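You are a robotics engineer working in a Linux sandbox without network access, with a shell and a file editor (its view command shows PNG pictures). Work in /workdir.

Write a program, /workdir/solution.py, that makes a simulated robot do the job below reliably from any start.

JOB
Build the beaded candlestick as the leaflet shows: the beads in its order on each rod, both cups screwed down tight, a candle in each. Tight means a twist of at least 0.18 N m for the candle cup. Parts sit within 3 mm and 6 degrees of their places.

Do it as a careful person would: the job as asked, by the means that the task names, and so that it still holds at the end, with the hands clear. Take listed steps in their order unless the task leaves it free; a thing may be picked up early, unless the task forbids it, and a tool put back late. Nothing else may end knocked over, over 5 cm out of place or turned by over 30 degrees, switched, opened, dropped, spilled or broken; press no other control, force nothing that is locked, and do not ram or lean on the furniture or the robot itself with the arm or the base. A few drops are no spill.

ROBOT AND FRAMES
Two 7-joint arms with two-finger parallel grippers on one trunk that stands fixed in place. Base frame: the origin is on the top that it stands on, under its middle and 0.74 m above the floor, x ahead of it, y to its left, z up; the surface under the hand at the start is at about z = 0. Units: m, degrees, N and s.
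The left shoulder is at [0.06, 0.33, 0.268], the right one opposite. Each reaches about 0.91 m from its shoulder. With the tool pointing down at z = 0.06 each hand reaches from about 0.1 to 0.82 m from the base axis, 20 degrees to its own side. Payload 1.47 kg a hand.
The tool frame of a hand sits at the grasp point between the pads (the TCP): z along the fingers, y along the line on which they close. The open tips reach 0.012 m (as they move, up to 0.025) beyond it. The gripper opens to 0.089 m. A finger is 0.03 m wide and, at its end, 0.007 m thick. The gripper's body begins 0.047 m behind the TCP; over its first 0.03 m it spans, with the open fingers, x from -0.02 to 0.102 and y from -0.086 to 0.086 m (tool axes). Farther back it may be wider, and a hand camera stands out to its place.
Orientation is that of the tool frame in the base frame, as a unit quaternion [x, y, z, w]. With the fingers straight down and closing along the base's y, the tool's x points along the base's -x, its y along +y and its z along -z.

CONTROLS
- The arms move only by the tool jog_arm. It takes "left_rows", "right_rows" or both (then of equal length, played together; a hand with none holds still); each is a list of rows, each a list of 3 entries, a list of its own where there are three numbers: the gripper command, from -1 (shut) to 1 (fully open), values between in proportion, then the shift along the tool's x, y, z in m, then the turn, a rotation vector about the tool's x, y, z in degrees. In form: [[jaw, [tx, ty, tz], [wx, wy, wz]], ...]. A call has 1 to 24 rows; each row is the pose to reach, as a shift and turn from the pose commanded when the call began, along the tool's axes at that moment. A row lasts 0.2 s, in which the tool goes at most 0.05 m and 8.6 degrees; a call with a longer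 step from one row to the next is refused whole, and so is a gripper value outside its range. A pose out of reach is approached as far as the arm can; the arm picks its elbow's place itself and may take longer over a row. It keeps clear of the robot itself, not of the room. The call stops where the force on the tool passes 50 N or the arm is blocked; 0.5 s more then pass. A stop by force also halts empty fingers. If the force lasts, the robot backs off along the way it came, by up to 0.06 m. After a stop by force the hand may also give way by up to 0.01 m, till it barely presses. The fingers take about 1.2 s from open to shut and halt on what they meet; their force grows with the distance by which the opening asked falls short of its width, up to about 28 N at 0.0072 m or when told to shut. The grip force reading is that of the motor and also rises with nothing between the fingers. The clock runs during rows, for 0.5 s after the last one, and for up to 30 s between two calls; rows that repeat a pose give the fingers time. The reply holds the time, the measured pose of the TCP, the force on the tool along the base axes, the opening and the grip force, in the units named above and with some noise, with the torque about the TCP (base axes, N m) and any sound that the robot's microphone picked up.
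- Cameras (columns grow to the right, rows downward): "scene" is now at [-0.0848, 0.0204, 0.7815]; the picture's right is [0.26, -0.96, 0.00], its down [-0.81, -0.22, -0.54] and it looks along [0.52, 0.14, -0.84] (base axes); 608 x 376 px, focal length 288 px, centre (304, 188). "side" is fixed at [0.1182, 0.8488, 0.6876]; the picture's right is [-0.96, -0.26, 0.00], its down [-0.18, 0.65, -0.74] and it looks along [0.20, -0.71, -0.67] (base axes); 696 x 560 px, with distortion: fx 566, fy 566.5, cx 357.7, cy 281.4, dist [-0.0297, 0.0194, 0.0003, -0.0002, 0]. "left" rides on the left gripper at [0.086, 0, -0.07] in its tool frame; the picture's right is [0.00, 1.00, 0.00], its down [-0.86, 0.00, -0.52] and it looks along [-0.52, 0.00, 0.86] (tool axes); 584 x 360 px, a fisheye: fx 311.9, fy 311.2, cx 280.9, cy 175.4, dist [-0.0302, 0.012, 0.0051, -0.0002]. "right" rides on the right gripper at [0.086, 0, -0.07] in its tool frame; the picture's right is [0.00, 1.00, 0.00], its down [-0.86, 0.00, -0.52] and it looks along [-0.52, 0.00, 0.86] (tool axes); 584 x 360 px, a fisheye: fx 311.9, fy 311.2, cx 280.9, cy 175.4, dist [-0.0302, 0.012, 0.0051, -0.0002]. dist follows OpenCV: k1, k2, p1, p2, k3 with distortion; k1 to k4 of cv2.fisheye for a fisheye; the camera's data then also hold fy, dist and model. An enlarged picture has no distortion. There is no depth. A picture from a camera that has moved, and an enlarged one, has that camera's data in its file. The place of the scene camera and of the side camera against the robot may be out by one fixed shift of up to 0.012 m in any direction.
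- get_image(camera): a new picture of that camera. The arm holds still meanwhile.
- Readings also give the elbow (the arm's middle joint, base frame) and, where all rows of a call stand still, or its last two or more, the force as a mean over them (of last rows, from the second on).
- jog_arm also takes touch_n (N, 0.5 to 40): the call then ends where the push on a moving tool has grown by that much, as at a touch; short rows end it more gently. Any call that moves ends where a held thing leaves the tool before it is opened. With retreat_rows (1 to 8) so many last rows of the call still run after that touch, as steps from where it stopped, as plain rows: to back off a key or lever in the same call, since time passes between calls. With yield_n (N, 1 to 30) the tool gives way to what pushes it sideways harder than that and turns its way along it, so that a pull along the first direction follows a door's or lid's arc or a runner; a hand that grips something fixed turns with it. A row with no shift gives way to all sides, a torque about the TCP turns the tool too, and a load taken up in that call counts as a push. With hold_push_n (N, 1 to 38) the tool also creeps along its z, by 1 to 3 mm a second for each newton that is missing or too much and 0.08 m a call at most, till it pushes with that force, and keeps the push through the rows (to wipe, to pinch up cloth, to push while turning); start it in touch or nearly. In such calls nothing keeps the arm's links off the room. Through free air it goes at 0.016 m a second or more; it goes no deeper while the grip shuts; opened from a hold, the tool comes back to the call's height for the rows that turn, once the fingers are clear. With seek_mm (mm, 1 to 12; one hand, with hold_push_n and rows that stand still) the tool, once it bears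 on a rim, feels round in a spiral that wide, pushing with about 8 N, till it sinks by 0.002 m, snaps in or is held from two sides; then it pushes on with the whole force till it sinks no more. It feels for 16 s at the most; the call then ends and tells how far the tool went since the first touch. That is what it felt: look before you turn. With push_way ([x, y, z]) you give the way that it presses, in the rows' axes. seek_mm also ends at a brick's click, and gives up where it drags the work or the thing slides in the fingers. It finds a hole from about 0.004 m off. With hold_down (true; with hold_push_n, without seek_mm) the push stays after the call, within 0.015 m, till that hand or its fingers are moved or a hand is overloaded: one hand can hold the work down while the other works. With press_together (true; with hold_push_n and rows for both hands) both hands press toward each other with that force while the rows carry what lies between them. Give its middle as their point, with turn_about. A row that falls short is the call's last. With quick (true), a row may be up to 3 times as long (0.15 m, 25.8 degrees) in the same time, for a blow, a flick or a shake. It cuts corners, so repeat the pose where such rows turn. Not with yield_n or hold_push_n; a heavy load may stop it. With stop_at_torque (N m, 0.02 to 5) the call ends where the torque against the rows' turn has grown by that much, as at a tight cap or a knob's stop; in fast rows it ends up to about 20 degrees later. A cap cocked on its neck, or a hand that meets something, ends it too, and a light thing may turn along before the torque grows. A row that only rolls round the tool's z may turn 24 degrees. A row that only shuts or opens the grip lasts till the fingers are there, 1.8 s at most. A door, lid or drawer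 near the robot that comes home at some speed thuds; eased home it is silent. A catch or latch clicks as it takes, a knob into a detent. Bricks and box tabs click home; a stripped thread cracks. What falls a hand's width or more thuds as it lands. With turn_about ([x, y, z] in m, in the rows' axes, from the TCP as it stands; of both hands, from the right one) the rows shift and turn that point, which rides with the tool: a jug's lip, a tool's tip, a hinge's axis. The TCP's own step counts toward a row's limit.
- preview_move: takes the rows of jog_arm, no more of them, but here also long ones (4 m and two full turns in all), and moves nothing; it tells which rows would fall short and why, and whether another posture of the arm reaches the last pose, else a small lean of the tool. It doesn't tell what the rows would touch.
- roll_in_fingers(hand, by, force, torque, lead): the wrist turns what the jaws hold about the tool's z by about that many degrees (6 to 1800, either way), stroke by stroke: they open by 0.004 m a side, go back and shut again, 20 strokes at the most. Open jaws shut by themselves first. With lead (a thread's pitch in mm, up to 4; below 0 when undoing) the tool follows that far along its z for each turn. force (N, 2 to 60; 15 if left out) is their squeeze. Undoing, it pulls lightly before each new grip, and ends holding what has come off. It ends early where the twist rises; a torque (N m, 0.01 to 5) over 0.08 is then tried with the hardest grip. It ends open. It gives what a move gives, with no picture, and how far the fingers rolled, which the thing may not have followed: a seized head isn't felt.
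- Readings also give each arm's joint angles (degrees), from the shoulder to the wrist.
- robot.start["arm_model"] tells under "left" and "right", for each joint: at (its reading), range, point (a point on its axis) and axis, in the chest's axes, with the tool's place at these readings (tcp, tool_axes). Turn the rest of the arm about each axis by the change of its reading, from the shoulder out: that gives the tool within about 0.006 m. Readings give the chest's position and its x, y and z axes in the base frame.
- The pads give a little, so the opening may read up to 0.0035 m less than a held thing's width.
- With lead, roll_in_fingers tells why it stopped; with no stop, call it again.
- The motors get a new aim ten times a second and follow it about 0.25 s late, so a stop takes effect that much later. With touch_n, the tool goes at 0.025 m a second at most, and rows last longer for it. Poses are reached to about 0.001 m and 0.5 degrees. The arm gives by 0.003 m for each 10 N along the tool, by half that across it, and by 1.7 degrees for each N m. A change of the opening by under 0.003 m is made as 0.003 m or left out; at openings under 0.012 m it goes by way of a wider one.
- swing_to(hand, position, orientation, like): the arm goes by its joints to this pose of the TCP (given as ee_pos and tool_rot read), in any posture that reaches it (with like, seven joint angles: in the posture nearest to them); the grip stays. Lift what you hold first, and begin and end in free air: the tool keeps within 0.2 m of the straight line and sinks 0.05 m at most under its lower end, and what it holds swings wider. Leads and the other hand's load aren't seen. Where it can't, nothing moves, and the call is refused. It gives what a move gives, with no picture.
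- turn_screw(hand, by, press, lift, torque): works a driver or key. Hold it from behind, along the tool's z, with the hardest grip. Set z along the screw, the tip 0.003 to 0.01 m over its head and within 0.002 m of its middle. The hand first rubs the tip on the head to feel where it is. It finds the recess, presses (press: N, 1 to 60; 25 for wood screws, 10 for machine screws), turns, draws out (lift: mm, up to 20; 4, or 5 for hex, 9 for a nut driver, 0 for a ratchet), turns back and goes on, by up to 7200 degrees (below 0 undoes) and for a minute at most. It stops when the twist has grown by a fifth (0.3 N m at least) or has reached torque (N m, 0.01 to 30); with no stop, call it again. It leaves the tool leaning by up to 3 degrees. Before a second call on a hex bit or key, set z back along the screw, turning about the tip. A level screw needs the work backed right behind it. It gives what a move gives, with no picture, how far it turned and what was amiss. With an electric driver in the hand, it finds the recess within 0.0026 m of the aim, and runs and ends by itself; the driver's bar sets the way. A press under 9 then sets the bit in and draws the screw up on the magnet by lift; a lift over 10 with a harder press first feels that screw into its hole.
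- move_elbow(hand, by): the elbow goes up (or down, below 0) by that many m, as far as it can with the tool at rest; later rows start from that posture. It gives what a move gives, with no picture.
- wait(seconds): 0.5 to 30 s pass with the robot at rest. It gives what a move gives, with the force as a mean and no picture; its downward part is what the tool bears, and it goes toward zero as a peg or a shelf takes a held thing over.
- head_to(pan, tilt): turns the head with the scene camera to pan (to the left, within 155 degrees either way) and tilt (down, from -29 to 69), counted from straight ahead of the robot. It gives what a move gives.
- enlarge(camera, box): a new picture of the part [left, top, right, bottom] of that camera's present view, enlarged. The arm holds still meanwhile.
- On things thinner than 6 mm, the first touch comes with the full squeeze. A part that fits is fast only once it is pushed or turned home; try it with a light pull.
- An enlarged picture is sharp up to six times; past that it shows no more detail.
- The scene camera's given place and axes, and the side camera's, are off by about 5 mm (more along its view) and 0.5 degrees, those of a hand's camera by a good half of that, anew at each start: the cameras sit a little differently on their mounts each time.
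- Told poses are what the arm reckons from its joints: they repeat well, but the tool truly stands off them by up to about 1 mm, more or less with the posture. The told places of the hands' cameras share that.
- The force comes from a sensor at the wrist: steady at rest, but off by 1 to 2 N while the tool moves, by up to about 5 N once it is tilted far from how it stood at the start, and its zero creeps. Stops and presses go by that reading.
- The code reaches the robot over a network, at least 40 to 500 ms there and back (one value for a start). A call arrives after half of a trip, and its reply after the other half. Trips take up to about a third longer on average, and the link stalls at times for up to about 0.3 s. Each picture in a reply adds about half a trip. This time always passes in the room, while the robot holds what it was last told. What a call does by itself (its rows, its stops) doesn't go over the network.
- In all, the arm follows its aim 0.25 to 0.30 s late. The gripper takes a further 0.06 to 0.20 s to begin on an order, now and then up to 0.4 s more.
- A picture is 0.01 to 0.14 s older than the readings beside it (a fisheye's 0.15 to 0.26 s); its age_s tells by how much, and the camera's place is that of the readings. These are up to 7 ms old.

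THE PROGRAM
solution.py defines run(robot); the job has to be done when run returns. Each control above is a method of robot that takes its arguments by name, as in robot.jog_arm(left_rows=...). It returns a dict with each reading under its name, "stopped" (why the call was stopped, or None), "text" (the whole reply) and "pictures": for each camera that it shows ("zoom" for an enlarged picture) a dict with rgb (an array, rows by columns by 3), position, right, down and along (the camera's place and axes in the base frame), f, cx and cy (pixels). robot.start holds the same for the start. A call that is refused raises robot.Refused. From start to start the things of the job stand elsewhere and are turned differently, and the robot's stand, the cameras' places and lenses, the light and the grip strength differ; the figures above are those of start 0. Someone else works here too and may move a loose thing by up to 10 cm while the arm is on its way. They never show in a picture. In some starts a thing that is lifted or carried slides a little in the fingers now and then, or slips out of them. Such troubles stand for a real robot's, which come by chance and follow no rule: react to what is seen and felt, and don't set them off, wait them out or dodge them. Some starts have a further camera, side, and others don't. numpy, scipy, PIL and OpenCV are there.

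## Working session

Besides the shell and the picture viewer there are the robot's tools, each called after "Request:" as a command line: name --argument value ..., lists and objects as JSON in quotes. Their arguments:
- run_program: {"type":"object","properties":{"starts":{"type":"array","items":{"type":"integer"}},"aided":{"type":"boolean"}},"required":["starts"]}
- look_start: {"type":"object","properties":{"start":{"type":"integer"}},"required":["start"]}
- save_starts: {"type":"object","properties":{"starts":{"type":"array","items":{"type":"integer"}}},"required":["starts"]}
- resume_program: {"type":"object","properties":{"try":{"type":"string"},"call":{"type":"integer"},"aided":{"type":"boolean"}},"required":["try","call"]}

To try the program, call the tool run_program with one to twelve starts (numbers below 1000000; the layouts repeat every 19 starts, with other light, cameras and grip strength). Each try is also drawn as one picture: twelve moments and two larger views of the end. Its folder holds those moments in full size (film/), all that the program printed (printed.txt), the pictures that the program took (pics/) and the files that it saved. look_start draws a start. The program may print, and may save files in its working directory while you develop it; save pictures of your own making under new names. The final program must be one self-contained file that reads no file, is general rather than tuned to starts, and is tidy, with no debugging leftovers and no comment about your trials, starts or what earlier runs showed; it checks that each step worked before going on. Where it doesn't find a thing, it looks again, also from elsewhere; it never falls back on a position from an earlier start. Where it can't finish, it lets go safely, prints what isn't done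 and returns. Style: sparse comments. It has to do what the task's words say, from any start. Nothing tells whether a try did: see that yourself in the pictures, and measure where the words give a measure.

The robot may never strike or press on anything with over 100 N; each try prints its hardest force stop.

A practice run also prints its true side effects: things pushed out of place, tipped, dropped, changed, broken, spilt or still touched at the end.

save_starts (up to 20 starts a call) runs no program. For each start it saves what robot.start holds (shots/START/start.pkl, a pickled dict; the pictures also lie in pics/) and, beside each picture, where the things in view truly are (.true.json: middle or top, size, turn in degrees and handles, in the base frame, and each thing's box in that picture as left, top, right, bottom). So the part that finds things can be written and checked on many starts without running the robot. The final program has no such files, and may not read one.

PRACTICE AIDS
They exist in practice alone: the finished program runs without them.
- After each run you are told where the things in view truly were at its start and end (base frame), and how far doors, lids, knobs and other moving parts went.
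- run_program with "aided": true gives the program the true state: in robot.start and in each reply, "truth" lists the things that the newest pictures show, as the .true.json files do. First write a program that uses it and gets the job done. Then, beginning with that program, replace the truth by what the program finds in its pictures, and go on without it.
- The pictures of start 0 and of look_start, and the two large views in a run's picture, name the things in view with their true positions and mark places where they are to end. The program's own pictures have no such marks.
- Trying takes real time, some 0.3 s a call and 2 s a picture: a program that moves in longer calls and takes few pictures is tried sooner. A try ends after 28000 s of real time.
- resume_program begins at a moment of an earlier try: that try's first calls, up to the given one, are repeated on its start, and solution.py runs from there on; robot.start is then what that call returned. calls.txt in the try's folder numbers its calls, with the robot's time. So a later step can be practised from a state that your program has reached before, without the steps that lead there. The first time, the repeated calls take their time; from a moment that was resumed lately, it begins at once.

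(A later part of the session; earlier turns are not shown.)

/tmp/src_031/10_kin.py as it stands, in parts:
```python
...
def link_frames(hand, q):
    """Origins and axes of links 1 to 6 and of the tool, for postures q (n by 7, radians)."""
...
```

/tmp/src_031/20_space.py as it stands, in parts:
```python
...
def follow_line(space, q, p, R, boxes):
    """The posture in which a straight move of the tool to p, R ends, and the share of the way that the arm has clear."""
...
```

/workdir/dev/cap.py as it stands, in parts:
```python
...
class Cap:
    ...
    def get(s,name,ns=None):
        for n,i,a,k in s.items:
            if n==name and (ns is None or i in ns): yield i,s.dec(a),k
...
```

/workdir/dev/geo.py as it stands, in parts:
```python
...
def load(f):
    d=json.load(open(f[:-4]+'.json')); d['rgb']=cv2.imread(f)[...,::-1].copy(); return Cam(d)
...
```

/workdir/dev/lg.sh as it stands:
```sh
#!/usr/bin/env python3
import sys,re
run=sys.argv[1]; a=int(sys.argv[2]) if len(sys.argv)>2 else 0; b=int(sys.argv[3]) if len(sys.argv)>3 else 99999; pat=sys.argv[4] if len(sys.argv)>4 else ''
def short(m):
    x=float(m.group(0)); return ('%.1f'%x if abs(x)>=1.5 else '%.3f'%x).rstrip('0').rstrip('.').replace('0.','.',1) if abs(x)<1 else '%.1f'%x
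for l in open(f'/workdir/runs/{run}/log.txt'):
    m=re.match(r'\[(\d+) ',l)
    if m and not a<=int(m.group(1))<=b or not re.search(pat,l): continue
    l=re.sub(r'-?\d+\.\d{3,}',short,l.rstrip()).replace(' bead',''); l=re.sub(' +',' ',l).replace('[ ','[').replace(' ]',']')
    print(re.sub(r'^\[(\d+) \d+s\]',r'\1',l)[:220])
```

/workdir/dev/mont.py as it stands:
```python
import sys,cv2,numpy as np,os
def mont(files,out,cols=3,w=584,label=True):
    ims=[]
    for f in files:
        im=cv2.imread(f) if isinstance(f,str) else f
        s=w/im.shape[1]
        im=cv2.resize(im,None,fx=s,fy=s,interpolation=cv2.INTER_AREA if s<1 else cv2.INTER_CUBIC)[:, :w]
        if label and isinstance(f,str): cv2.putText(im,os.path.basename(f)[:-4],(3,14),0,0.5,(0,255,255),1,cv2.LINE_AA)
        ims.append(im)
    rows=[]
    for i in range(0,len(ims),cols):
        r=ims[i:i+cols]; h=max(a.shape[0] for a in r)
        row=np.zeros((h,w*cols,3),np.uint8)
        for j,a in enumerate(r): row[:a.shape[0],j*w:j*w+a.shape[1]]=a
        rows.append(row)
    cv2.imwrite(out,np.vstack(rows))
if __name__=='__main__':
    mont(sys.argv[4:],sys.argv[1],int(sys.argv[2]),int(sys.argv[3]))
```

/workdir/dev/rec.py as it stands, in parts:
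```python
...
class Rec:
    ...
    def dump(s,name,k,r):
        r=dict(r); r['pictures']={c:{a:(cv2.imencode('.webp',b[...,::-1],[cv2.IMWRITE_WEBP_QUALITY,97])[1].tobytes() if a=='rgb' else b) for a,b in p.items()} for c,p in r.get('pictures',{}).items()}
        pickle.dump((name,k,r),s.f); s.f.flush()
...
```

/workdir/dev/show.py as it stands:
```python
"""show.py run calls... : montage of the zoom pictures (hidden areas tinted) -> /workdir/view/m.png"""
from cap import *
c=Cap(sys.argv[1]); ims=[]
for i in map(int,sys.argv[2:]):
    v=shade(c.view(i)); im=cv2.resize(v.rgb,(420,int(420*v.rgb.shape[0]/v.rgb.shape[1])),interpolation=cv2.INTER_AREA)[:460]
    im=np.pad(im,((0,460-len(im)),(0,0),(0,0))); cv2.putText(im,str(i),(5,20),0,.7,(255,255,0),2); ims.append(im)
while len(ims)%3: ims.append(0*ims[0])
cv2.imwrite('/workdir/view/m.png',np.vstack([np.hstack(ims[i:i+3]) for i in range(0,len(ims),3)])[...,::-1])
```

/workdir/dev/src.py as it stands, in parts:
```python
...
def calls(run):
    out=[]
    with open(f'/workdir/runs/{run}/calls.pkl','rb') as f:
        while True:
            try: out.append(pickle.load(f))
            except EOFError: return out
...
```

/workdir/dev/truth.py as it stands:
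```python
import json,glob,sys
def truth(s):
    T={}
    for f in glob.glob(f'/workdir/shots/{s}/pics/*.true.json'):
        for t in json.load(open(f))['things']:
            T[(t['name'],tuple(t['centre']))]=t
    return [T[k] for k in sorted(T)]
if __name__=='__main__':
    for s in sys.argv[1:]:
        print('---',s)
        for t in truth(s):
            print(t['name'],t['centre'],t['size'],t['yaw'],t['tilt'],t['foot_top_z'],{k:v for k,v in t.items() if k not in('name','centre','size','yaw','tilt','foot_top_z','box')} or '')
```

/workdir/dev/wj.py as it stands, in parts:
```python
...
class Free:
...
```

Request:
look_start --start 51

```text
t: 0.0
left_ee_pos: [0.3681, 0.1313, 0.3446]
left_tool_rot: [0.001, 1.0, 0.0, -0.001]
left_contact_force: [0.0, 0.0, 0.0]
left_wrist_torque: [0.0, 0.0, 0.0]
left_gripper_width: 0.0887
left_finger_force: 0.0
left_joint angles: [57.2, -23.2, -19.4, 119.1, -7.5, 83.0, -139.9]
left_elbow: [0.0368, 0.3981, 0.557]
right_ee_pos: [0.4074, -0.2199, 0.292]
right_tool_rot: [0.001, 1.0, 0.0, -0.001]
right_contact_force: [0.0, 0.0, 0.0]
right_wrist_torque: [0.0, 0.0, 0.0]
right_gripper_width: 0.0887
right_finger_force: 0.0
right_joint angles: [27.6, -22.5, -8.4, 128.2, -3.3, 74.1, -159.2]
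right_elbow: [0.007, -0.366, 0.559]
chest position: [-0.0, 0.0, 0.2679]
chest axes: [[1.0, 0.0, 0.0], [0.0, 1.0, 0.0], [0.0, 0.0, 1.0]]
head pan, tilt: [13.3, 63.5]
pictures: runs/032_start51/pics/000_scene.png, runs/032_start51/pics/000_right.png, runs/032_start51/pics/000_left.png, runs/032_start51/pics/000_side.png
```

```bash
cd /workdir/dev; export OMP_NUM_THREADS=1 OPENBLAS_NUM_THREADS=1; cat > t70.py <<'EOF'
from wj import *
import os
rows=[]
for run in sorted(os.listdir('/workdir/runs')):
    if run[:3] not in sys.argv[1:] or not os.path.exists(f'/workdir/runs/{run}/calls.pkl'): continue
    prev=None
    for i,(n,k,r) in enumerate(calls(run)):
        if n in('jog_arm','roll_in_fingers') and 'left_ee_pos' in r:
            h=k.get('hand') or ('left' if 'left_rows' in k else 'right')
            a,b=np.radians(prev[h+'_joint angles']),np.radians(r[h+'_joint angles'])
            o,ax=link_frames(h,np.array([a,b]))
            if np.abs(a-b).max()>0.01:
                q,share=follow_line(Free(h),a,o[6][1],ax[6][1],None) if n=='jog_arm' else (a,1)
                e=link_frames(h,q)[0][2][0]
                rows.append((run,i,n,h,np.degrees(a),np.degrees(b),o[2][1]-e,share,np.linalg.norm(o[6][1]-o[6][0]),o[2][0],r['t']-prev['t']))
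        if 'left_ee_pos' in r: prev=r
pickle.dump(rows,open('/tmp/jog.pkl','wb'))
EOF
python3 t70.py 030 031; cat > t71.py <<'EOF'
from src import *
rows=pickle.load(open('/tmp/jog.pkl','rb')); J=[r for r in rows if r[2]=='jog_arm']
d=np.array([np.linalg.norm(r[6]) for r in J])*1000; q7=np.array([max(abs(r[4][6]),abs(r[5][6])) for r in J]); q4=np.array([max(r[4][3],r[5][3]) for r in J]); q6=np.array([max(r[4][5],r[5][5]) for r in J])
print(len(J),np.percentile(d,[50,90,99,100]))
for lo,hi in((0,140),(140,150),(150,155),(155,160),(160,165),(165,180)):
    m=(q7>=lo)&(q7<hi); print('q7',lo,hi,m.sum(),np.percentile(d[m],[50,90,100]).round(1))
for lo,hi in((0,150),(150,160),(160,165),(165,170),(170,182)):
    m=(q4>=lo)&(q4<hi)&(q7<150); print('q4',lo,hi,m.sum(),np.percentile(d[m],[50,90,100]).round(1) if m.any() else '')
for i in np.argsort(-d*(q7<155))[:25]:
    r=J[i]; print(r[0],r[1],r[3][0],r[4].round(),r[5].round(),(r[6]*1000).round(),'%.1f len %.0f'%(r[7],1000*r[8]))
EOF
python3 t71.py
```

```text
5132 [  0.5072   3.5105  14.7882 178.7066]
q7 0 140 2839 [  0.5   3.1 178.7]
q7 140 150 673 [ 0.5  3.4 20.6]
q7 150 155 444 [  0.4   3.1 166.3]
q7 155 160 620 [ 0.6  3.6 51.1]
q7 160 165 330 [ 0.7  4.5 18.7]
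q7 165 180 226 [ 1.3  9.6 61.6]
q4 0 150 2190 [  0.4   2.4 178.7]
q4 150 160 716 [ 0.5  2.7 17.5]
q4 160 165 253 [ 1.1  4.4 21.2]
q4 165 170 170 [ 1.3  5.4 27.8]
q4 170 182 183 [ 2.6  8.8 84.2]
031_start54 653 l [-11.  10. -48. 146.  21.  36.  14.] [-11. -26. -42. 126. -11.  81.  43.] [-174.  -39.   -1.] 0.0 len 252
030_start19 269 l [-35. -23.  35. 177.  32.  25. 148.] [-37. -57.  20. 158.  17.  78. 150.] [-120.  -78.  -85.] 0.0 len 197
031_start51 354 l [-17. -39.   7. 177.  31.  65.  34.] [-13. -23.   7. 178.  38.  49.  26.] [74. 27. 30.] 0.0 len 50
030_start32 277 l [ 85.  13. -21. 140. -43.  -3.  49.] [ 97.  25. -34. 139. -43. -14.  53.] [-19. -55. -27.] 0.0 len 51
030_start23 755 l [-23. -47.  -8. 173. -18.  72. -24.] [-26. -31. -16. 181. -30.  49. -19.] [49. 27. 29.] 0.3 len 82
031_start54 438 r [  48.   53.   25.   77.   37.   56. -109.] [ 58.  77.  23.  31.  29.  72. -96.] [-11.  13. -45.] 0.8 len 73
031_start28 351 r [ 74.  59.  -4.  58.  -4.  85. -18.] [ 73.  65.  -4.  18.  -4. 119. -21.] [  4.   8. -29.] 1.0 len 182
031_start43 1078 r [ 23.  12.  36. 145. 119.  19. -62.] [ 17. -36.  23. 166.  74.  48. -18.] [ 15. -22.   7.] 1.0 len 164
030_start20 612 l [-28.  -7. -30. 166. -95.  16. 124.] [-18. -54. -20. 162. -42.  63.  74.] [ 11. -21.   7.] 1.0 len 197
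030_start23 757 l [-26. -32. -16. 181. -30.  49. -19.] [-26. -36. -15. 181. -28.  54. -20.] [-19.  -8.  -9.] 0.0 len 12
031_start51 356 l [-13. -23.   7. 178.  38.  49.  26.] [-14. -27.   7. 178.  36.  52.  29.] [-21.  -6.  -6.] 0.0 len 11
030_start23 70 l [-13. -37.  10. 175.  10.  42. -72.] [-13. -22.  11. 177.  10.  25. -72.] [21.  5.  5.] 0.8 len 49
031_start43 869 r [ 30.   9.  29. 147. 112.  22.  33.] [ 21. -35.  17. 165.  69.  48.  72.] [ 11. -18.   4.] 1.0 len 165
030_start19 267 l [-41. -43.  40. 175.  37.  47. 144.] [-35. -23.  35. 177.  32.  25. 148.] [-2. 20.  5.] 1.0 len 50
030_start20 348 l [ -22.  -17.   16.  174.   57.   42. -147.] [ -28.  -53.    7.  160.   33.   87. -120.] [-9. 18.  2.] 1.0 len 196
030_start24 422 l [-75. -44.  38. 173.  26.  58. 145.] [-71. -29.  35. 177.  23.  40. 150.] [-11.  13.   5.] 1.0 len 50
031_start34 65 l [ -41.  -26.   19.  173.   77.   46. -131.] [ -30.  -21.   34.  169.  111.   29. -128.] [ -2. -17.  -3.] 1.0 len 61
030_start24 176 l [  65.    1.   13.  156.  106.   13. -130.] [ 53. -40.  15. 158.  42.  44. -65.] [15.  8.  3.] 1.0 len 194
030_start20 304 l [106.  37. -43. 101. -15. 123. 144.] [107.  36. -35. 101.  -7. 125. 154.] [16.  3.  6.] 1.0 len 79
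031_start51 309 l [ -0.   2. -13. 160.  21.   8. -34.] [ -1.  -2. -14. 160.  14.  11. -29.] [-17.   1.   3.] 0.0 len 12
031_start43 935 r [ 40.  10.  17. 147. 112.  25. -58.] [ 29. -33.   8. 165.  66.  44. -18.] [  9. -14.   2.] 1.0 len 166
030_start24 424 l [-71. -30.  35. 177.  23.  40. 150.] [-71. -57.  20. 156.  11.  88. 147.] [-14.   7.   5.] 1.0 len 192
030_start35 315 l [ -34.  -25.   37.  176.   33.   29. -134.] [ -35.  -56.   22.  158.   18.   77. -132.] [-6. 14.  5.] 1.0 len 187
031_start54 599 l [101. -36. -99. 161.  23.  38.  48.] [ 105.  -37. -104.  161.   23.   36.   46.] [14.  1. -6.] 0.0 len 12
030_start24 518 l [  49.  -22.  -48.  171.  -35.   29. -145.] [  46.  -52.  -28.  155.  -23.   75. -146.] [ -7. -12.   6.] 1.0 len 181
```

```bash
cd /workdir/dev; export OMP_NUM_THREADS=1 OPENBLAS_NUM_THREADS=1; cat >> t71.py <<'EOF'
print()
ok=np.array([r[7]==1 for r in J])
for i in np.argsort(-d*(q7>=150)*ok)[:22]:
    r=J[i]; print(r[0],r[1],r[3][0],r[4].round(),r[5].round(),(r[6]*1000).round(),'len %.0f t %.1f'%(1000*r[8],r[10]))
print('rolls')
for r in [r for r in rows if r[2]!='jog_arm' and r[3]=='right'][:60:2]: print(r[0],r[1],r[4].round(),r[5].round(),r[9].round(2),(r[9]+r[6]).round(2))
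EOF
python3 t71.py | tail -54
```

```text
030_start24 176 l [  65.    1.   13.  156.  106.   13. -130.] [ 53. -40.  15. 158.  42.  44. -65.] [15.  8.  3.] 1.0 len 194
030_start20 304 l [106.  37. -43. 101. -15. 123. 144.] [107.  36. -35. 101.  -7. 125. 154.] [16.  3.  6.] 1.0 len 79
031_start51 309 l [ -0.   2. -13. 160.  21.   8. -34.] [ -1.  -2. -14. 160.  14.  11. -29.] [-17.   1.   3.] 0.0 len 12
031_start43 935 r [ 40.  10.  17. 147. 112.  25. -58.] [ 29. -33.   8. 165.  66.  44. -18.] [  9. -14.   2.] 1.0 len 166
030_start24 424 l [-71. -30.  35. 177.  23.  40. 150.] [-71. -57.  20. 156.  11.  88. 147.] [-14.   7.   5.] 1.0 len 192
030_start35 315 l [ -34.  -25.   37.  176.   33.   29. -134.] [ -35.  -56.   22.  158.   18.   77. -132.] [-6. 14.  5.] 1.0 len 187
031_start54 599 l [101. -36. -99. 161.  23.  38.  48.] [ 105.  -37. -104.  161.   23.   36.   46.] [14.  1. -6.] 0.0 len 12
030_start24 518 l [  49.  -22.  -48.  171.  -35.   29. -145.] [  46.  -52.  -28.  155.  -23.   75. -146.] [ -7. -12.   6.] 1.0 len 181

031_start51 201 l [  91.  -43. -102.  150.  -41.   88. -153.] [ 101.  -48.  -89.  110.  -32.  125. -158.] [  7.  37. -35.] len 240 t 10.6
030_start24 156 r [ 82.  44.  -8.  72. -27. 117. 146.] [ 71.  56.   7.  73. -32. 108. 158.] [30. -7. -1.] len 135 t 6.9
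031_start54 529 r [  4. -51.  25. 151.  18.  87. 167.] [  2. -40.  41. 168.  30.  59. 164.] [-12.  18.  -9.] len 142 t 6.5
031_start37 424 r [  26.  -47.    5.  153.    6.   84. -168.] [  34.  -38.   -1.  173.    4.   55. -164.] [ 13. -20.   1.] len 143 t 6.5
031_start43 426 l [ -22.  -48.  -19.  152.  -13.   86. -166.] [ -21.  -43.  -31.  172.  -24.   59. -163.] [-14.  15.  -6.] len 144 t 6.8
030_start24 506 l [ -60.   30.   83.  146.  -19.   84. -154.] [ -74.   32.   85.  146.  -29.   89. -160.] [  3.  17. -10.] len 75 t 5.6
030_start24 449 l [-83. -36.  91. 150.  28.  88. 154.] [-96. -36.  90. 117.  20. 115. 157.] [  2. -15. -10.] len 188 t 8.6
030_start24 567 l [ -51.   32.   83.  146.  -21.   86. -154.] [ -68.   34.   87.  148.  -31.   90. -160.] [  5.  14. -10.] len 75 t 4.9
030_start24 422 l [-75. -44.  38. 173.  26.  58. 145.] [-71. -29.  35. 177.  23.  40. 150.] [-11.  13.   5.] len 50 t 3.5
030_start32 683 r [-15. -21.  41. 170.  57.  34. 148.] [-17. -52.  24. 155.  34.  79. 164.] [ -1. -16.   6.] len 188 t 8.6
030_start20 304 l [106.  37. -43. 101. -15. 123. 144.] [107.  36. -35. 101.  -7. 125. 154.] [16.  3.  6.] len 79 t 6.0
031_start40 430 l [ -28.  -51.   -6.  156.   -4.   75. -166.] [ -25.  -38.  -13.  174.  -12.   44. -162.] [-9. 13. -2.] len 142 t 6.7
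030_start24 424 l [-71. -30.  35. 177.  23.  40. 150.] [-71. -57.  20. 156.  11.  88. 147.] [-14.   7.   5.] len 192 t 8.9
030_start24 272 l [  22.  -24.  -48.  173.  -39.   30. -154.] [  21.  -56.  -28.  156.  -23.   78. -155.] [ -2. -14.   6.] len 187 t 8.7
031_start43 730 l [ 105.  -53.  -44.  158.  -36.   70. -167.] [ 109.  -57.  -42.  153.  -35.   79. -165.] [13.  2. -8.] len 41 t 2.6
031_start48 185 l [  22.  -44.  -18.  151.  -13.   72. -167.] [  25.  -29.  -29.  166.  -21.   41. -165.] [ 0. 13. -3.] len 142 t 6.6
031_start48 692 r [-82. -61.  98. 133.  49. 110. 152.] [-74. -50.  67. 114.  25. 138. 154.] [ 3.  9. -9.] len 252 t 11.0
031_start43 373 l [-19. -23. -20. 176. -17.  56. 155.] [-19. -51. -11. 155.  -9. 105. 154.] [  5. -11.   2.] len 196 t 8.9
031_start37 207 l [ 53. -51.   2. 156.  -2.  84. 156.] [ 57. -54.  12. 163.   7.  81. 163.] [-11.  -5.  -2.] len 73 t 4.4
030_start32 676 r [-23. -53.  18. 155.  30.  81. 156.] [-15. -40.  34. 171.  48.  52. 153.] [-2. 11. -4.] len 147 t 7.0
030_start20 532 l [  12.  -17.  -29.  175.  -36.   13. -148.] [  18.  -54.  -20.  159.  -21.   65. -155.] [ -2. -11.   3.] len 187 t 8.7
031_start54 536 r [ -2. -25.  49. 171.  32.  42. 165.] [ -0. -53.  29. 152.  20.  87. 164.] [  3. -10.   5.] len 187 t 8.3
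rolls
030_start19 499 [ 25.  15.  27. 109.  -8.  58.  -5.] [ 43.  14.   7. 109.  -2.  58. 151.] [ 0.16 -0.26  0.54] [ 0.14 -0.24  0.54]
030_start19 501 [ 43.  13.   7. 110.  -2.  56. 152.] [ 27.  14.  25. 110.  -7.  56.  -7.] [ 0.14 -0.24  0.54] [ 0.16 -0.26  0.54]
030_start20 731 [ 37.   2.  30. 118.  -0.  60. 146.] [ 36.   2.  30. 119.  -1.  59. 147.] [ 0.09 -0.28  0.56] [ 0.09 -0.28  0.56]
030_start22 612 [53. 18.  1. 96. -0. 66. -5.] [ 55.  18.  -1.  97.   0.  64. 164.] [ 0.14 -0.21  0.53] [ 0.14 -0.21  0.53]
030_start22 614 [ 51.  19.   3.  96.  -1.  65. 155.] [ 32.  20.  26.  97. -10.  65. -16.] [ 0.15 -0.21  0.53] [ 0.17 -0.23  0.53]
030_start23 698 [  2. -21.  64. 129.  21.  63. 175.] [  2. -21.  64. 129.  22.  62. 175.] [-0.02 -0.29  0.55] [-0.03 -0.29  0.55]
030_start24 840 [ 64.  -1.  -4. 121.   0.  60.  -0.] [ 36.  -1.  24. 121.   0.  59. 150.] [ 0.08 -0.29  0.56] [ 0.08 -0.29  0.56]
030_start24 842 [ 31.  -1.  29. 122.   1.  58. 149.] [ 31.  -1.  28. 123.   1.  58.  -9.] [ 0.08 -0.29  0.56] [ 0.08 -0.29  0.56]
031_start28 608 [ 57.  22.  -5.  97.   2.  61. 162.] [ 55.  22.  -2.  97.   2.  61. 162.] [ 0.15 -0.2   0.52] [ 0.15 -0.2   0.52]
031_start36 566 [54. 26. 12. 92. -6. 63.  7.] [ 66.  26.  -3.  92.   2.  62. 162.] [ 0.16 -0.18  0.51] [ 0.14 -0.17  0.51]
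031_start36 568 [ 64.  26.  -1.  93.   1.  61. 163.] [ 46.  27.  22.  93. -11.  61.  24.] [ 0.14 -0.17  0.51] [ 0.17 -0.19  0.51]
031_start36 589 [ 65.  24.  -0.  94.  -0.  61. 164.] [ 65.  26.   2.  90.  -1.  64. 155.] [ 0.13 -0.18  0.51] [ 0.13 -0.17  0.51]
031_start36 809 [ 16.  11.  55. 112. -10.  62.  15.] [ 42.   8.  26. 112.  -4.  62. 151.] [ 0.13 -0.27  0.55] [ 0.11 -0.25  0.55]
031_start36 811 [ 45.   7.  24. 112.  -4.  61. 151.] [ 38.   8.  31. 112.  -5.  61.  43.] [ 0.11 -0.25  0.55] [ 0.11 -0.26  0.55]
031_start40 507 [ 76.  12.   2. 112.  -0.  57.  48.] [ 64.  12.  15. 113.  -4.  55. 161.] [ 0.08 -0.22  0.54] [ 0.1  -0.23  0.54]
031_start40 509 [ 60.  12.  19. 112.  -5.  56. 153.] [ 49.  13.  31. 113.  -9.  55.  44.] [ 0.1  -0.23  0.54] [ 0.11 -0.23  0.54]
031_start48 526 [ 25.  -8.  46. 133.   8.  54. 156.] [ 24.  -9.  47. 134.   8.  53. 156.] [ 0.04 -0.3   0.56] [ 0.04 -0.3   0.56]
031_start51 762 [ 66.  16.  12. 100.  -4.  65. -11.] [ 67.  17.  11.  99.  -3.  65. 159.] [ 0.1  -0.21  0.54] [ 0.1  -0.2   0.53]
031_start51 764 [ 64.  16.  14. 100.  -4.  63. 160.] [ 49.  18.  31. 100. -11.  64.  23.] [ 0.11 -0.21  0.53] [ 0.13 -0.21  0.53]
031_start54 513 [ 53.  10.  18. 115.  -3.  56. 154.] [ 52.  10.  20. 116.  -4.  54. 155.] [ 0.11 -0.24  0.55] [ 0.11 -0.24  0.55]
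031_start54 603 [-19. -27.  90. 115.  30.  67.  -1.] [-20. -42.  85. 115.  44.  75.  60.] [-0.05 -0.24  0.53] [-0.1  -0.22  0.49]
031_start54 605 [-20. -43.  84. 115.  45.  75.  80.] [-20.  -9.  99. 119.  12.  59. -40.] [-0.11 -0.22  0.49] [ 0.03 -0.26  0.56]
```

```bash
cd /workdir/dev; ./lg.sh 031_start28 0 9999 "survey" | cut -c1-150 | head -8; ./lg.sh 031_start28 405 520 | cut -c1-200; ./lg.sh 031_start28 614 730 | cut -c1-200
```

```text
59 survey tips [array([.284, .157, .172]), array([.26, .06, .136])] 20 weak [('round', [0.31, -.181, .023], 0.36)]
498 survey tips [array([.392, .229, .172]), array([.4, .13, .136])] 7 weak [('dish', [.388, .048, .005], 0.2)]
670 survey tips [array([.393, .227, .172]), array([.401, .128, .136])] 4 weak [('dish', [.387, 0.05, .005], 0.25)]
718 survey tips [array([.393, .228, .172]), array([.401 , .128, .136])] 4 weak [('dish', [.389, .055, 0.01], 0.25)]
768 survey tips [array([.393, .228, .172]), array([.401, .128, .136])] 4 weak [('dish', [.387, .049, .005], 0.26)]
814 survey tips [array([.393 , .227, .172]), array([.401, .128, .136])] 4 weak []
850 survey tips [array([.393, .227, .172]), array([.401, .127, .136])] 4 weak [('dish', [.387, 0.05, .005], 0.27)]
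898 survey tips [array([.394, .227, .172]), array([.402, .127, .136])] 4 weak []
407 held across 0.9 along -0.0 turn 0 0.67 vs 0.67
407 aim hold [.368 .015 17.0] [-.005 -.004 -1.] 0.67 mouth [.285 .157 .172] [.476 .009 .448] 0.61
409 held across 0.9 along 0.0 turn 0 0.70 vs 0.70
409 aim hold [.341 -.052 17.0] [-.003 -.002 -1.] 0.70 mouth [.285 .157 .172] [.866 .031 -.011] 0.67
412 enter True [.191 .014 2.4] [0. -0.1 0.2]
413 lean [0. 0. 0.3]
416 enter False [-.016 .417 8.0] [-1.3 0.1 0.]
417 lower False [.384 .117 41.3] [-0.1 0. 0.1] fall .002
421 confirm [-0 -.209 1.0] 0.69 0.82
421 grasp dish left at [.238 .469 .014] [0. 0. 1.] cost 1.21 z [-.15 -.087 -.985] True
427 seen dish [.238 .468 .014] [0. 0. 1.] d [.574 -.633 -.317] edges 0.79 colour 0.95
429 down [-.226 -.259 .059] [0. -0.4 -0.3] hold [-.009 0. .019] [.174 0. -.985]
430 grip .055 [0. -0.5 0.1]
435 held across 1.5 along 0.4 turn 1 0.18 vs 0.18
435 aim hold [-8.3 .153 20.4] [.189 -.012 -.982] 0.18 mouth [.26 0.06 .136] [.208 .15 .213] 0.68
437 held across 0.4 along -0.2 turn 1 0.19 vs 0.19
437 aim hold [-8.6 -.168 19.1] [.171 -.009 -.985] 0.19 mouth [.26 .06 .136] [.181 .075 -.05] 0.66
439 held across 1.7 along 0.5 turn 1 0.24 vs 0.24
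439 aim hold [-8.3 -.007 20.6] [.178 -.007 -.984] 0.24 mouth [.26 .06 .135] [.28 -.053 -.726] 0.69
441 held across 1.4 along 0.0 turn 1 0.19 vs 0.19
441 aim hold [-8.1 .275 20.1] [.184 -.021 -.983] 0.19 mouth [.26 .06 .135] [.303 .111 -.569] 0.75
443 held across 0.1 along 0.4 turn 1 0.25 vs 0.25
443 aim hold [-9.3 .009 19.4] [.163 -.005 -.987] 0.25 mouth [.26 .06 .135] [.333 .041 -.612] 0.77
443 TROUBLE the dish doesn't show well in the fingers
446 held across 1.4 along 0.4 turn 1 0.22 vs 0.22
446 aim hold [-8.4 .193 20.4] [.19 -.018 -.982] 0.22 mouth [.26 .06 .136] [-.017 .279 .412] 0.63
448 held across 1.1 along -0.0 turn 1 0.20 vs 0.20
448 aim hold [-8.3 .061 19.9] [.185 .005 -.983] 0.20 mouth [.26 .06 .136] [-.005 .089 -.106] 0.73
450 held across 1.4 along 0.2 turn 1 0.24 vs 0.24
450 aim hold [-8.2 .262 20.2] [.188 -.021 -.982] 0.24 mouth [.26 .06 .136] [.016 .122 -.22] 0.73
452 held across 1.3 along -0.1 turn 0 0.25 vs 0.25
452 aim hold [-8.1 .229 19.9] [.174 -.006 -.985] 0.25 mouth [.26 .06 .136] [.045 0.24 -.058] 0.74
455 enter True [.053 .028 1.1] [0. 0.1 -0.2]
456 stopped jog_arm stopped in row 3 (left hand): the held thing left the tool; the commanded pose is now the measu
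456 TEXT heard: thud
456 TEXT stopped in row 3 (left hand): the held thing left the tool; the commanded pose is now the measured one
456 TROUBLE the dish slipped out of the fingers
458 stopped swing_to stopped (left hand): the held thing left the tool; the commanded pose is now the measured one
458 TEXT stopped (left hand): the held thing left the tool; the commanded pose is now the measured one
498 survey tips [array([.392, .229, .172]), array([.4, .13, .136])] 7 weak [('dish', [.388, .048, .005], 0.2)]
498 grasp dish right at [.237 -.237 .014] [0. 0. 1.] cost 1.21 z [-.174 0. -.985] True
504 seen dish [.238 -.238 .014] [0. 0. 1.] d [.992 -1.4 -.06] edges 0.85 colour 0.95
506 down [-.464 -.028 -.398] [1.7 -0.3 0.3] hold [-.009 0. .019] [.174 0. -.985]
507 grip .055 [1.8 -0.4 0.6]
511 held across 0.7 along 0.2 turn 0 0.55 vs 0.55
511 aim hold [-8.5 .014 19.3] [.172 .003 -.985] 0.55 mouth [0.4 .13 .136] [-.091 .602 .178] 0.40
513 held across 0.7 along 0.2 turn 0 0.57 vs 0.57
513 aim hold [-8.5 .041 19.4] [.176 .001 -.984] 0.57 mouth [.4 .13 .137] [-.3 .776 .531] 0.44
516 enter False [-.072 .123 7.9] [-0.1 -0.2 0.1]
517 lower False [-.117 -.223 11.5] [-0.1 -0.2 0.] fall .001
614 twist [0. 0.17 0.25 0.21 0.3]
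619 grasp dish left at [.388 .048 .005] [0. 0. 1.] cost 1.31 z [0. 0. -1.] True
628 seen dish [.391 .053 .004] [-0. -0. -1.] d [2.9 5.0 -.838] edges 0.59 colour 0.95
628 TROUBLE the dish lies otherwise than it seemed
629 TROUBLE no dish can be gripped
670 survey tips [array([.393, .227, .172]), array([.401, .128, .136])] 4 weak [('dish', [.387, 0.05, .005], 0.25)]
670 grasp dish left at [.388 .05 .005] [0. 0. 1.] cost 1.34 z [0. 0. -1.] True
678 seen dish [.39 .053 .004] [-0. -0. -1.] d [2.4 3.1 -.986] edges 0.61 colour 0.95
678 TROUBLE the dish lies otherwise than it seemed
718 survey tips [array([.393, .228, .172]), array([.401 , .128, .136])] 4 weak [('dish', [.389, .055, 0.01], 0.25)]
718 grasp dish left at [.389 .055 .01] [.037 .359 .933] cost 0.72 z [.064 .624 -.779] True
726 seen dish [.39 .052 .004] [-0. -0. -1.] d [1.9 -2.7 -5.4] edges 0.68 colour 0.95
726 TROUBLE the dish lies otherwise than it seemed
727 TROUBLE no dish can be gripped
```

View /workdir/runs/031_start28/film.png

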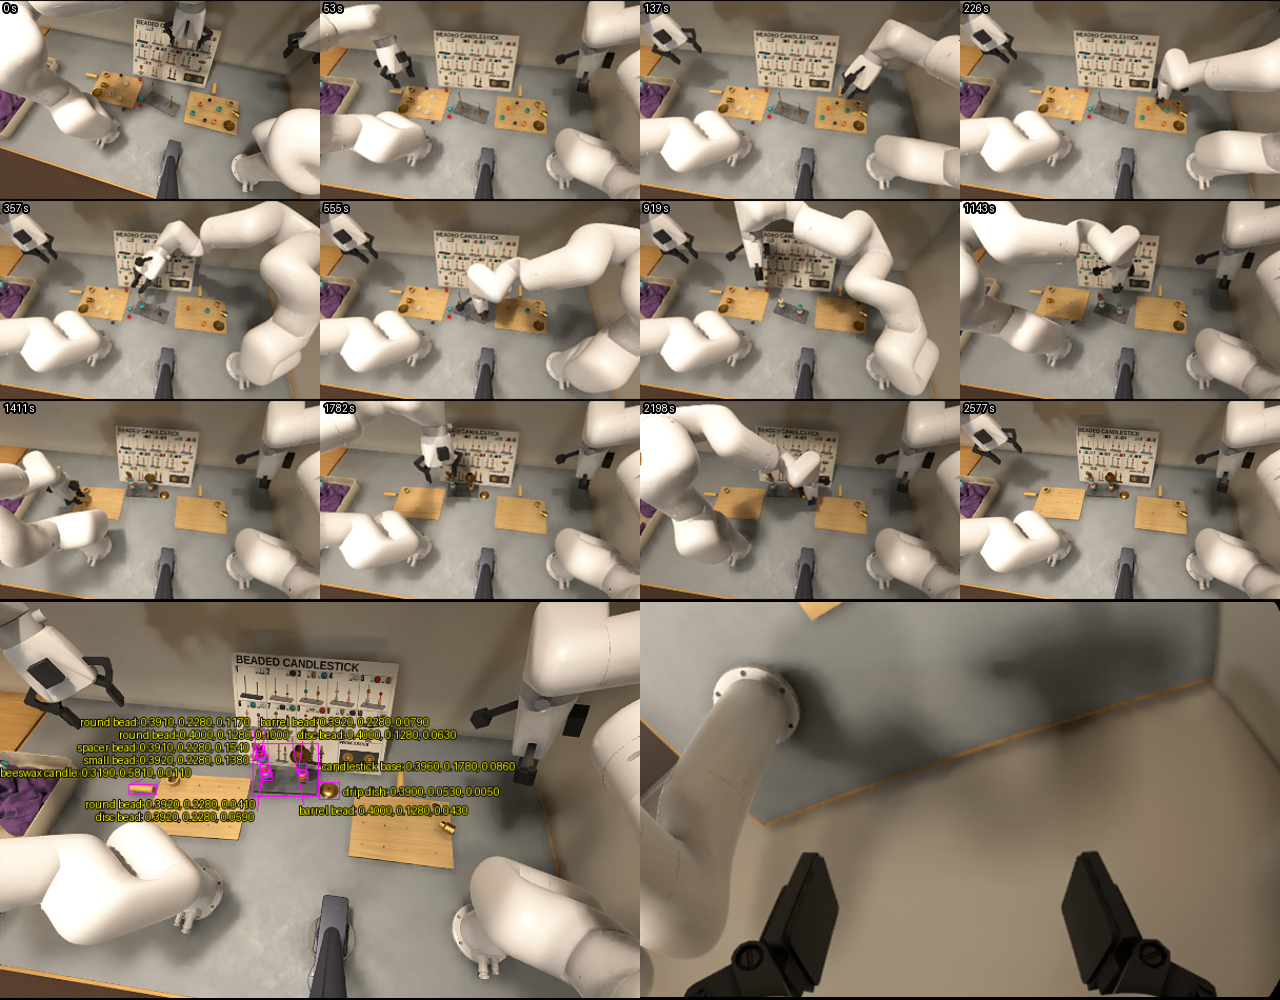

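```bash
cd /workdir/dev; export OMP_NUM_THREADS=1 OPENBLAS_NUM_THREADS=1; cat tr.py; python3 - <<'EOF'
from src import *
C=calls('031_start28')
for i in range(450,464):
    n,k,r=C[i]
    t={x['name']:x for x in r.get('truth',[]) if 'base' in x['name'] or 'dish' in x['name']}
    print(i,n,r.get('t'),r.get('left_ee_pos'),r.get('left_contact_force'),r.get('left_wrist_torque'),r.get('left_gripper_width'),[(a[:6],b.get('centre'),b.get('yaw',b.get('turn'))) for a,b in t.items()],r.get('stopped'))
print(C[455][1]); print(C[456][1]); print(C[456][2]['text'][-400:])
EOF
python3 show.py 031_start28 435 443 452
```

```text
"""tr.py run from to hand name: truth of the named thing nearest the hand, per call"""
import sys; sys.path.insert(0,'/workdir/dev')
from src import *
run,a,b,hand,name=sys.argv[1],int(sys.argv[2]),int(sys.argv[3]),sys.argv[4],sys.argv[5]
C=calls(run); last=None
for i in range(a,b+1):
    n,k,r=C[i]
    if hand+'_ee_pos' not in r: continue
    p=np.array(r[hand+'_ee_pos']); R=Rotation.from_quat(r[hand+'_tool_rot']).as_matrix()
    T=[t for t in r.get('truth',[]) if name in t['name']]; B=[t for t in r.get('truth',[]) if 'base' in t['name']]
    s='%d %s p %s F %s w %.1f'%(i,n[:5],np.round(p*1000,1),r[hand+'_contact_force'],1000*r[hand+'_gripper_width'])
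    if T:
        t=min(T,key=lambda t:np.linalg.norm(t['centre']-p)); s+=' | %s tilt %s loc %s'%(t['centre'],t['tilt'],np.round((t['centre']-p)@R*1000))
    if B: s+=' | B %s %s %s'%(B[0]['centre'][:2],B[0]['yaw'],B[0]['tilt'])
    if r.get('stopped'): s+=' STOP'
    print(' '.join(s.split()).replace(' 0.',' .').replace('[0.','[.').replace('-0.','-.').replace('[ ','['))
450 enlarge None None None None None [('candle', [0.272, 0.109, 0.086], -104.0), ('drip d', [0.189, 0.08, 0.162], 123.0)] None
451 jog_arm 1174.6 [0.2436, -0.0076, 0.182] [0.3, -0.2, -0.5] [0.02, 0.06, 0.0] 0.054 [('candle', [0.272, 0.109, 0.086], -104.0), ('drip d', [0.242, -0.012, 0.162], 123.0)] None
452 enlarge None None None None None [('candle', [0.272, 0.109, 0.086], -104.0), ('drip d', [0.242, -0.012, 0.162], 123.0)] None
453 jog_arm 1179.4 [0.2617, 0.0644, 0.1819] [0.2, -0.4, -0.6] [0.05, 0.04, 0.0] 0.054 [('candle', [0.272, 0.109, 0.086], -104.0), ('drip d', [0.26, 0.06, 0.162], 123.0)] None
454 jog_arm 1180.9 [0.2618, 0.0643, 0.1715] [0.3, -0.1, -0.4] [-0.01, 0.05, -0.02] 0.054 [('candle', [0.272, 0.109, 0.086], -104.0), ('drip d', [0.26, 0.06, 0.151], 123.0)] None
455 jog_arm 1183.4 [0.2622, 0.0641, 0.1609] [0.3, 0.0, -0.6] [0.0, 0.05, -0.01] 0.0528 [('candle', [0.272, 0.109, 0.086], -104.0), ('drip d', [0.261, 0.06, 0.143], 123.0)] stopped in row 8 (left hand): the force on the tool changed by as much as was asked; the commanded pose now lies on the row's line, as far along as the tool got
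456 jog_arm 1184.8 [0.2633, 0.0635, 0.1585] [0.3, -0.1, 0.2] [0.0, 0.05, -0.01] 0.0213 [('candle', [0.272, 0.109, 0.086], -104.0), ('drip d', [0.314, 0.074, 0.08], -111.0)] stopped in row 3 (left hand): the held thing left the tool; the commanded pose is now the measured one
457 jog_arm 1188.3 [0.2629, 0.0638, 0.2202] [0.3, -0.1, -7.8] [0.03, 0.02, -0.01] 0.0057 [('candle', [0.265, 0.083, 0.13], -102.0), ('drip d', [0.389, 0.065, 0.005], -5.0)] None
458 swing_to 1190.1 [0.3827, 0.2564, 0.2554] [0.8, 1.0, -0.5] [-0.11, 0.12, 0.01] 0.0 [('candle', [0.395, 0.181, 0.086], -86.0), ('drip d', [0.39, 0.053, 0.005], -9.0)] stopped (left hand): the held thing left the tool; the commanded pose is now the measured one
459 swing_to 1193.6 [0.4056, 0.4802, 0.2751] [0.3, -0.4, 0.0] [0.04, 0.05, -0.03] 0.0 [('candle', [0.395, 0.181, 0.086], -86.0), ('drip d', [0.39, 0.053, 0.005], -9.0)] None
460 swing_to 1197.0 [0.2601, 0.7018, 0.2888] [-0.5, -0.8, -0.5] [0.09, -0.06, 0.0] 0.0 [('candle', [0.395, 0.181, 0.086], -86.0), ('drip d', [0.39, 0.053, 0.005], -9.0)] None
461 jog_arm 1199.4 [0.2602, 0.7019, 0.2884] [-0.7, -0.6, -0.4] [0.07, -0.08, 0.03] 0.0888 [('candle', [0.395, 0.181, 0.086], -86.0), ('drip d', [0.39, 0.053, 0.005], -9.0)] None
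462 enlarge None None None None None [('candle', [0.395, 0.181, 0.086], -86.0), ('drip d', [0.39, 0.053, 0.005], -9.0)] None
463 enlarge None None None None None [('candle', [0.395, 0.181, 0.086], -86.0), ('drip d', [0.39, 0.053, 0.005], -9.0)] None
{'left_rows': [[-1.0, [-0.00032142003538397727, 6.544331131983472e-05, 0.0018609695065141944], [1.1996105613977046e-17, 6.012000374807473e-17, -1.147498038611705e-16]], [-1.0, [-0.0006428400707679545, 0.00013088662263966943, 0.0037219390130283888], [2.399221122795409e-17, 1.2024000749614945e-16, -2.29499607722341e-16]], [-1.0, [-0.0009642601061519317, 0.00019632993395950413, 0.005582908519542584], [3.598831684193114e-17, 1.803600112442242e-16, -3.442494115835115e-16]], [-1.0, [-0.001285680141535909, 0.00026177324527933886, 0.0074438780260567775], [4.798442245590818e-17, 2.404800149922989e-16, -4.58999215444682e-16]], [-1.0, [-0.0016071001769198863, 0.00032721655659917356, 0.009304847532570973], [5.998052806988523e-17, 3.0060001874037367e-16, -5.737490193058526e-16]], [-1.0, [-0.0019285202123038635, 0.00039265986791900826, 0.011165817039085167], [7.197663368386227e-17, 3.607200224884484e-16, -6.88498823167023e-16]], [-1.0, [-0.002249940247687841, 0.000458103179238843, 0.013026786545599361], [8.397273929783932e-17, 4.208400262365231e-16, -8.032486270281936e-16]], [-1.0, [-0.002571360283071818, 0.0005235464905586777, 0.014887756052113555], [9.596884491181637e-17, 4.809600299845978e-16, -9.17998430889364e-16]], [-1.0, [-0.0028927803184557953, 0.0005889898018785124, 0.01674872555862775], [1.0796495052579341e-16, 5.410800337326726e-16, -1.0327482347505346e-15]], [-1.0, [-0.0028927803184557953, 0.0005889898018785124, 0.01674872555862775], [1.0796495052579341e-16, 5.410800337326726e-16, -1.0327482347505346e-15]]], 'touch_n': 7}
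{'left_rows': [[-1.0, [-0.00023532462150110083, 0.00026211542905108925, 0.001473294782433961], [-0.024068249568836093, 0.08086002590322865, 0.032740571445769244]], [-1.0, [-0.00047064924300220165, 0.0005242308581021785, 0.002946589564867922], [-0.048136499137672185, 0.1617200518064573, 0.06548114289153849]], [-1.0, [-0.00047064924300220165, 0.0005242308581021785, 0.002946589564867922], [-0.048136499137672185, 0.1617200518064573, 0.06548114289153849]]]}
les: [-17.4, -39.4, 24.2, 137.2, -3.2, 87.0, -64.6]
right_elbow: [-0.0761, -0.265, 0.525]
left joints allow a turn about the tool's z of: [310.0, -100.0]
chest position: [0.0002, 0.0001, 0.268]
chest axes: [[1.0, 0.0, 0.0], [0.0, 1.0, 0.0], [0.0, 0.0, 1.0]]
head pan, tilt: [8.0, 60.1]
heard: thud
stopped in row 3 (left hand): the held thing left the tool; the commanded pose is now the measured one
```

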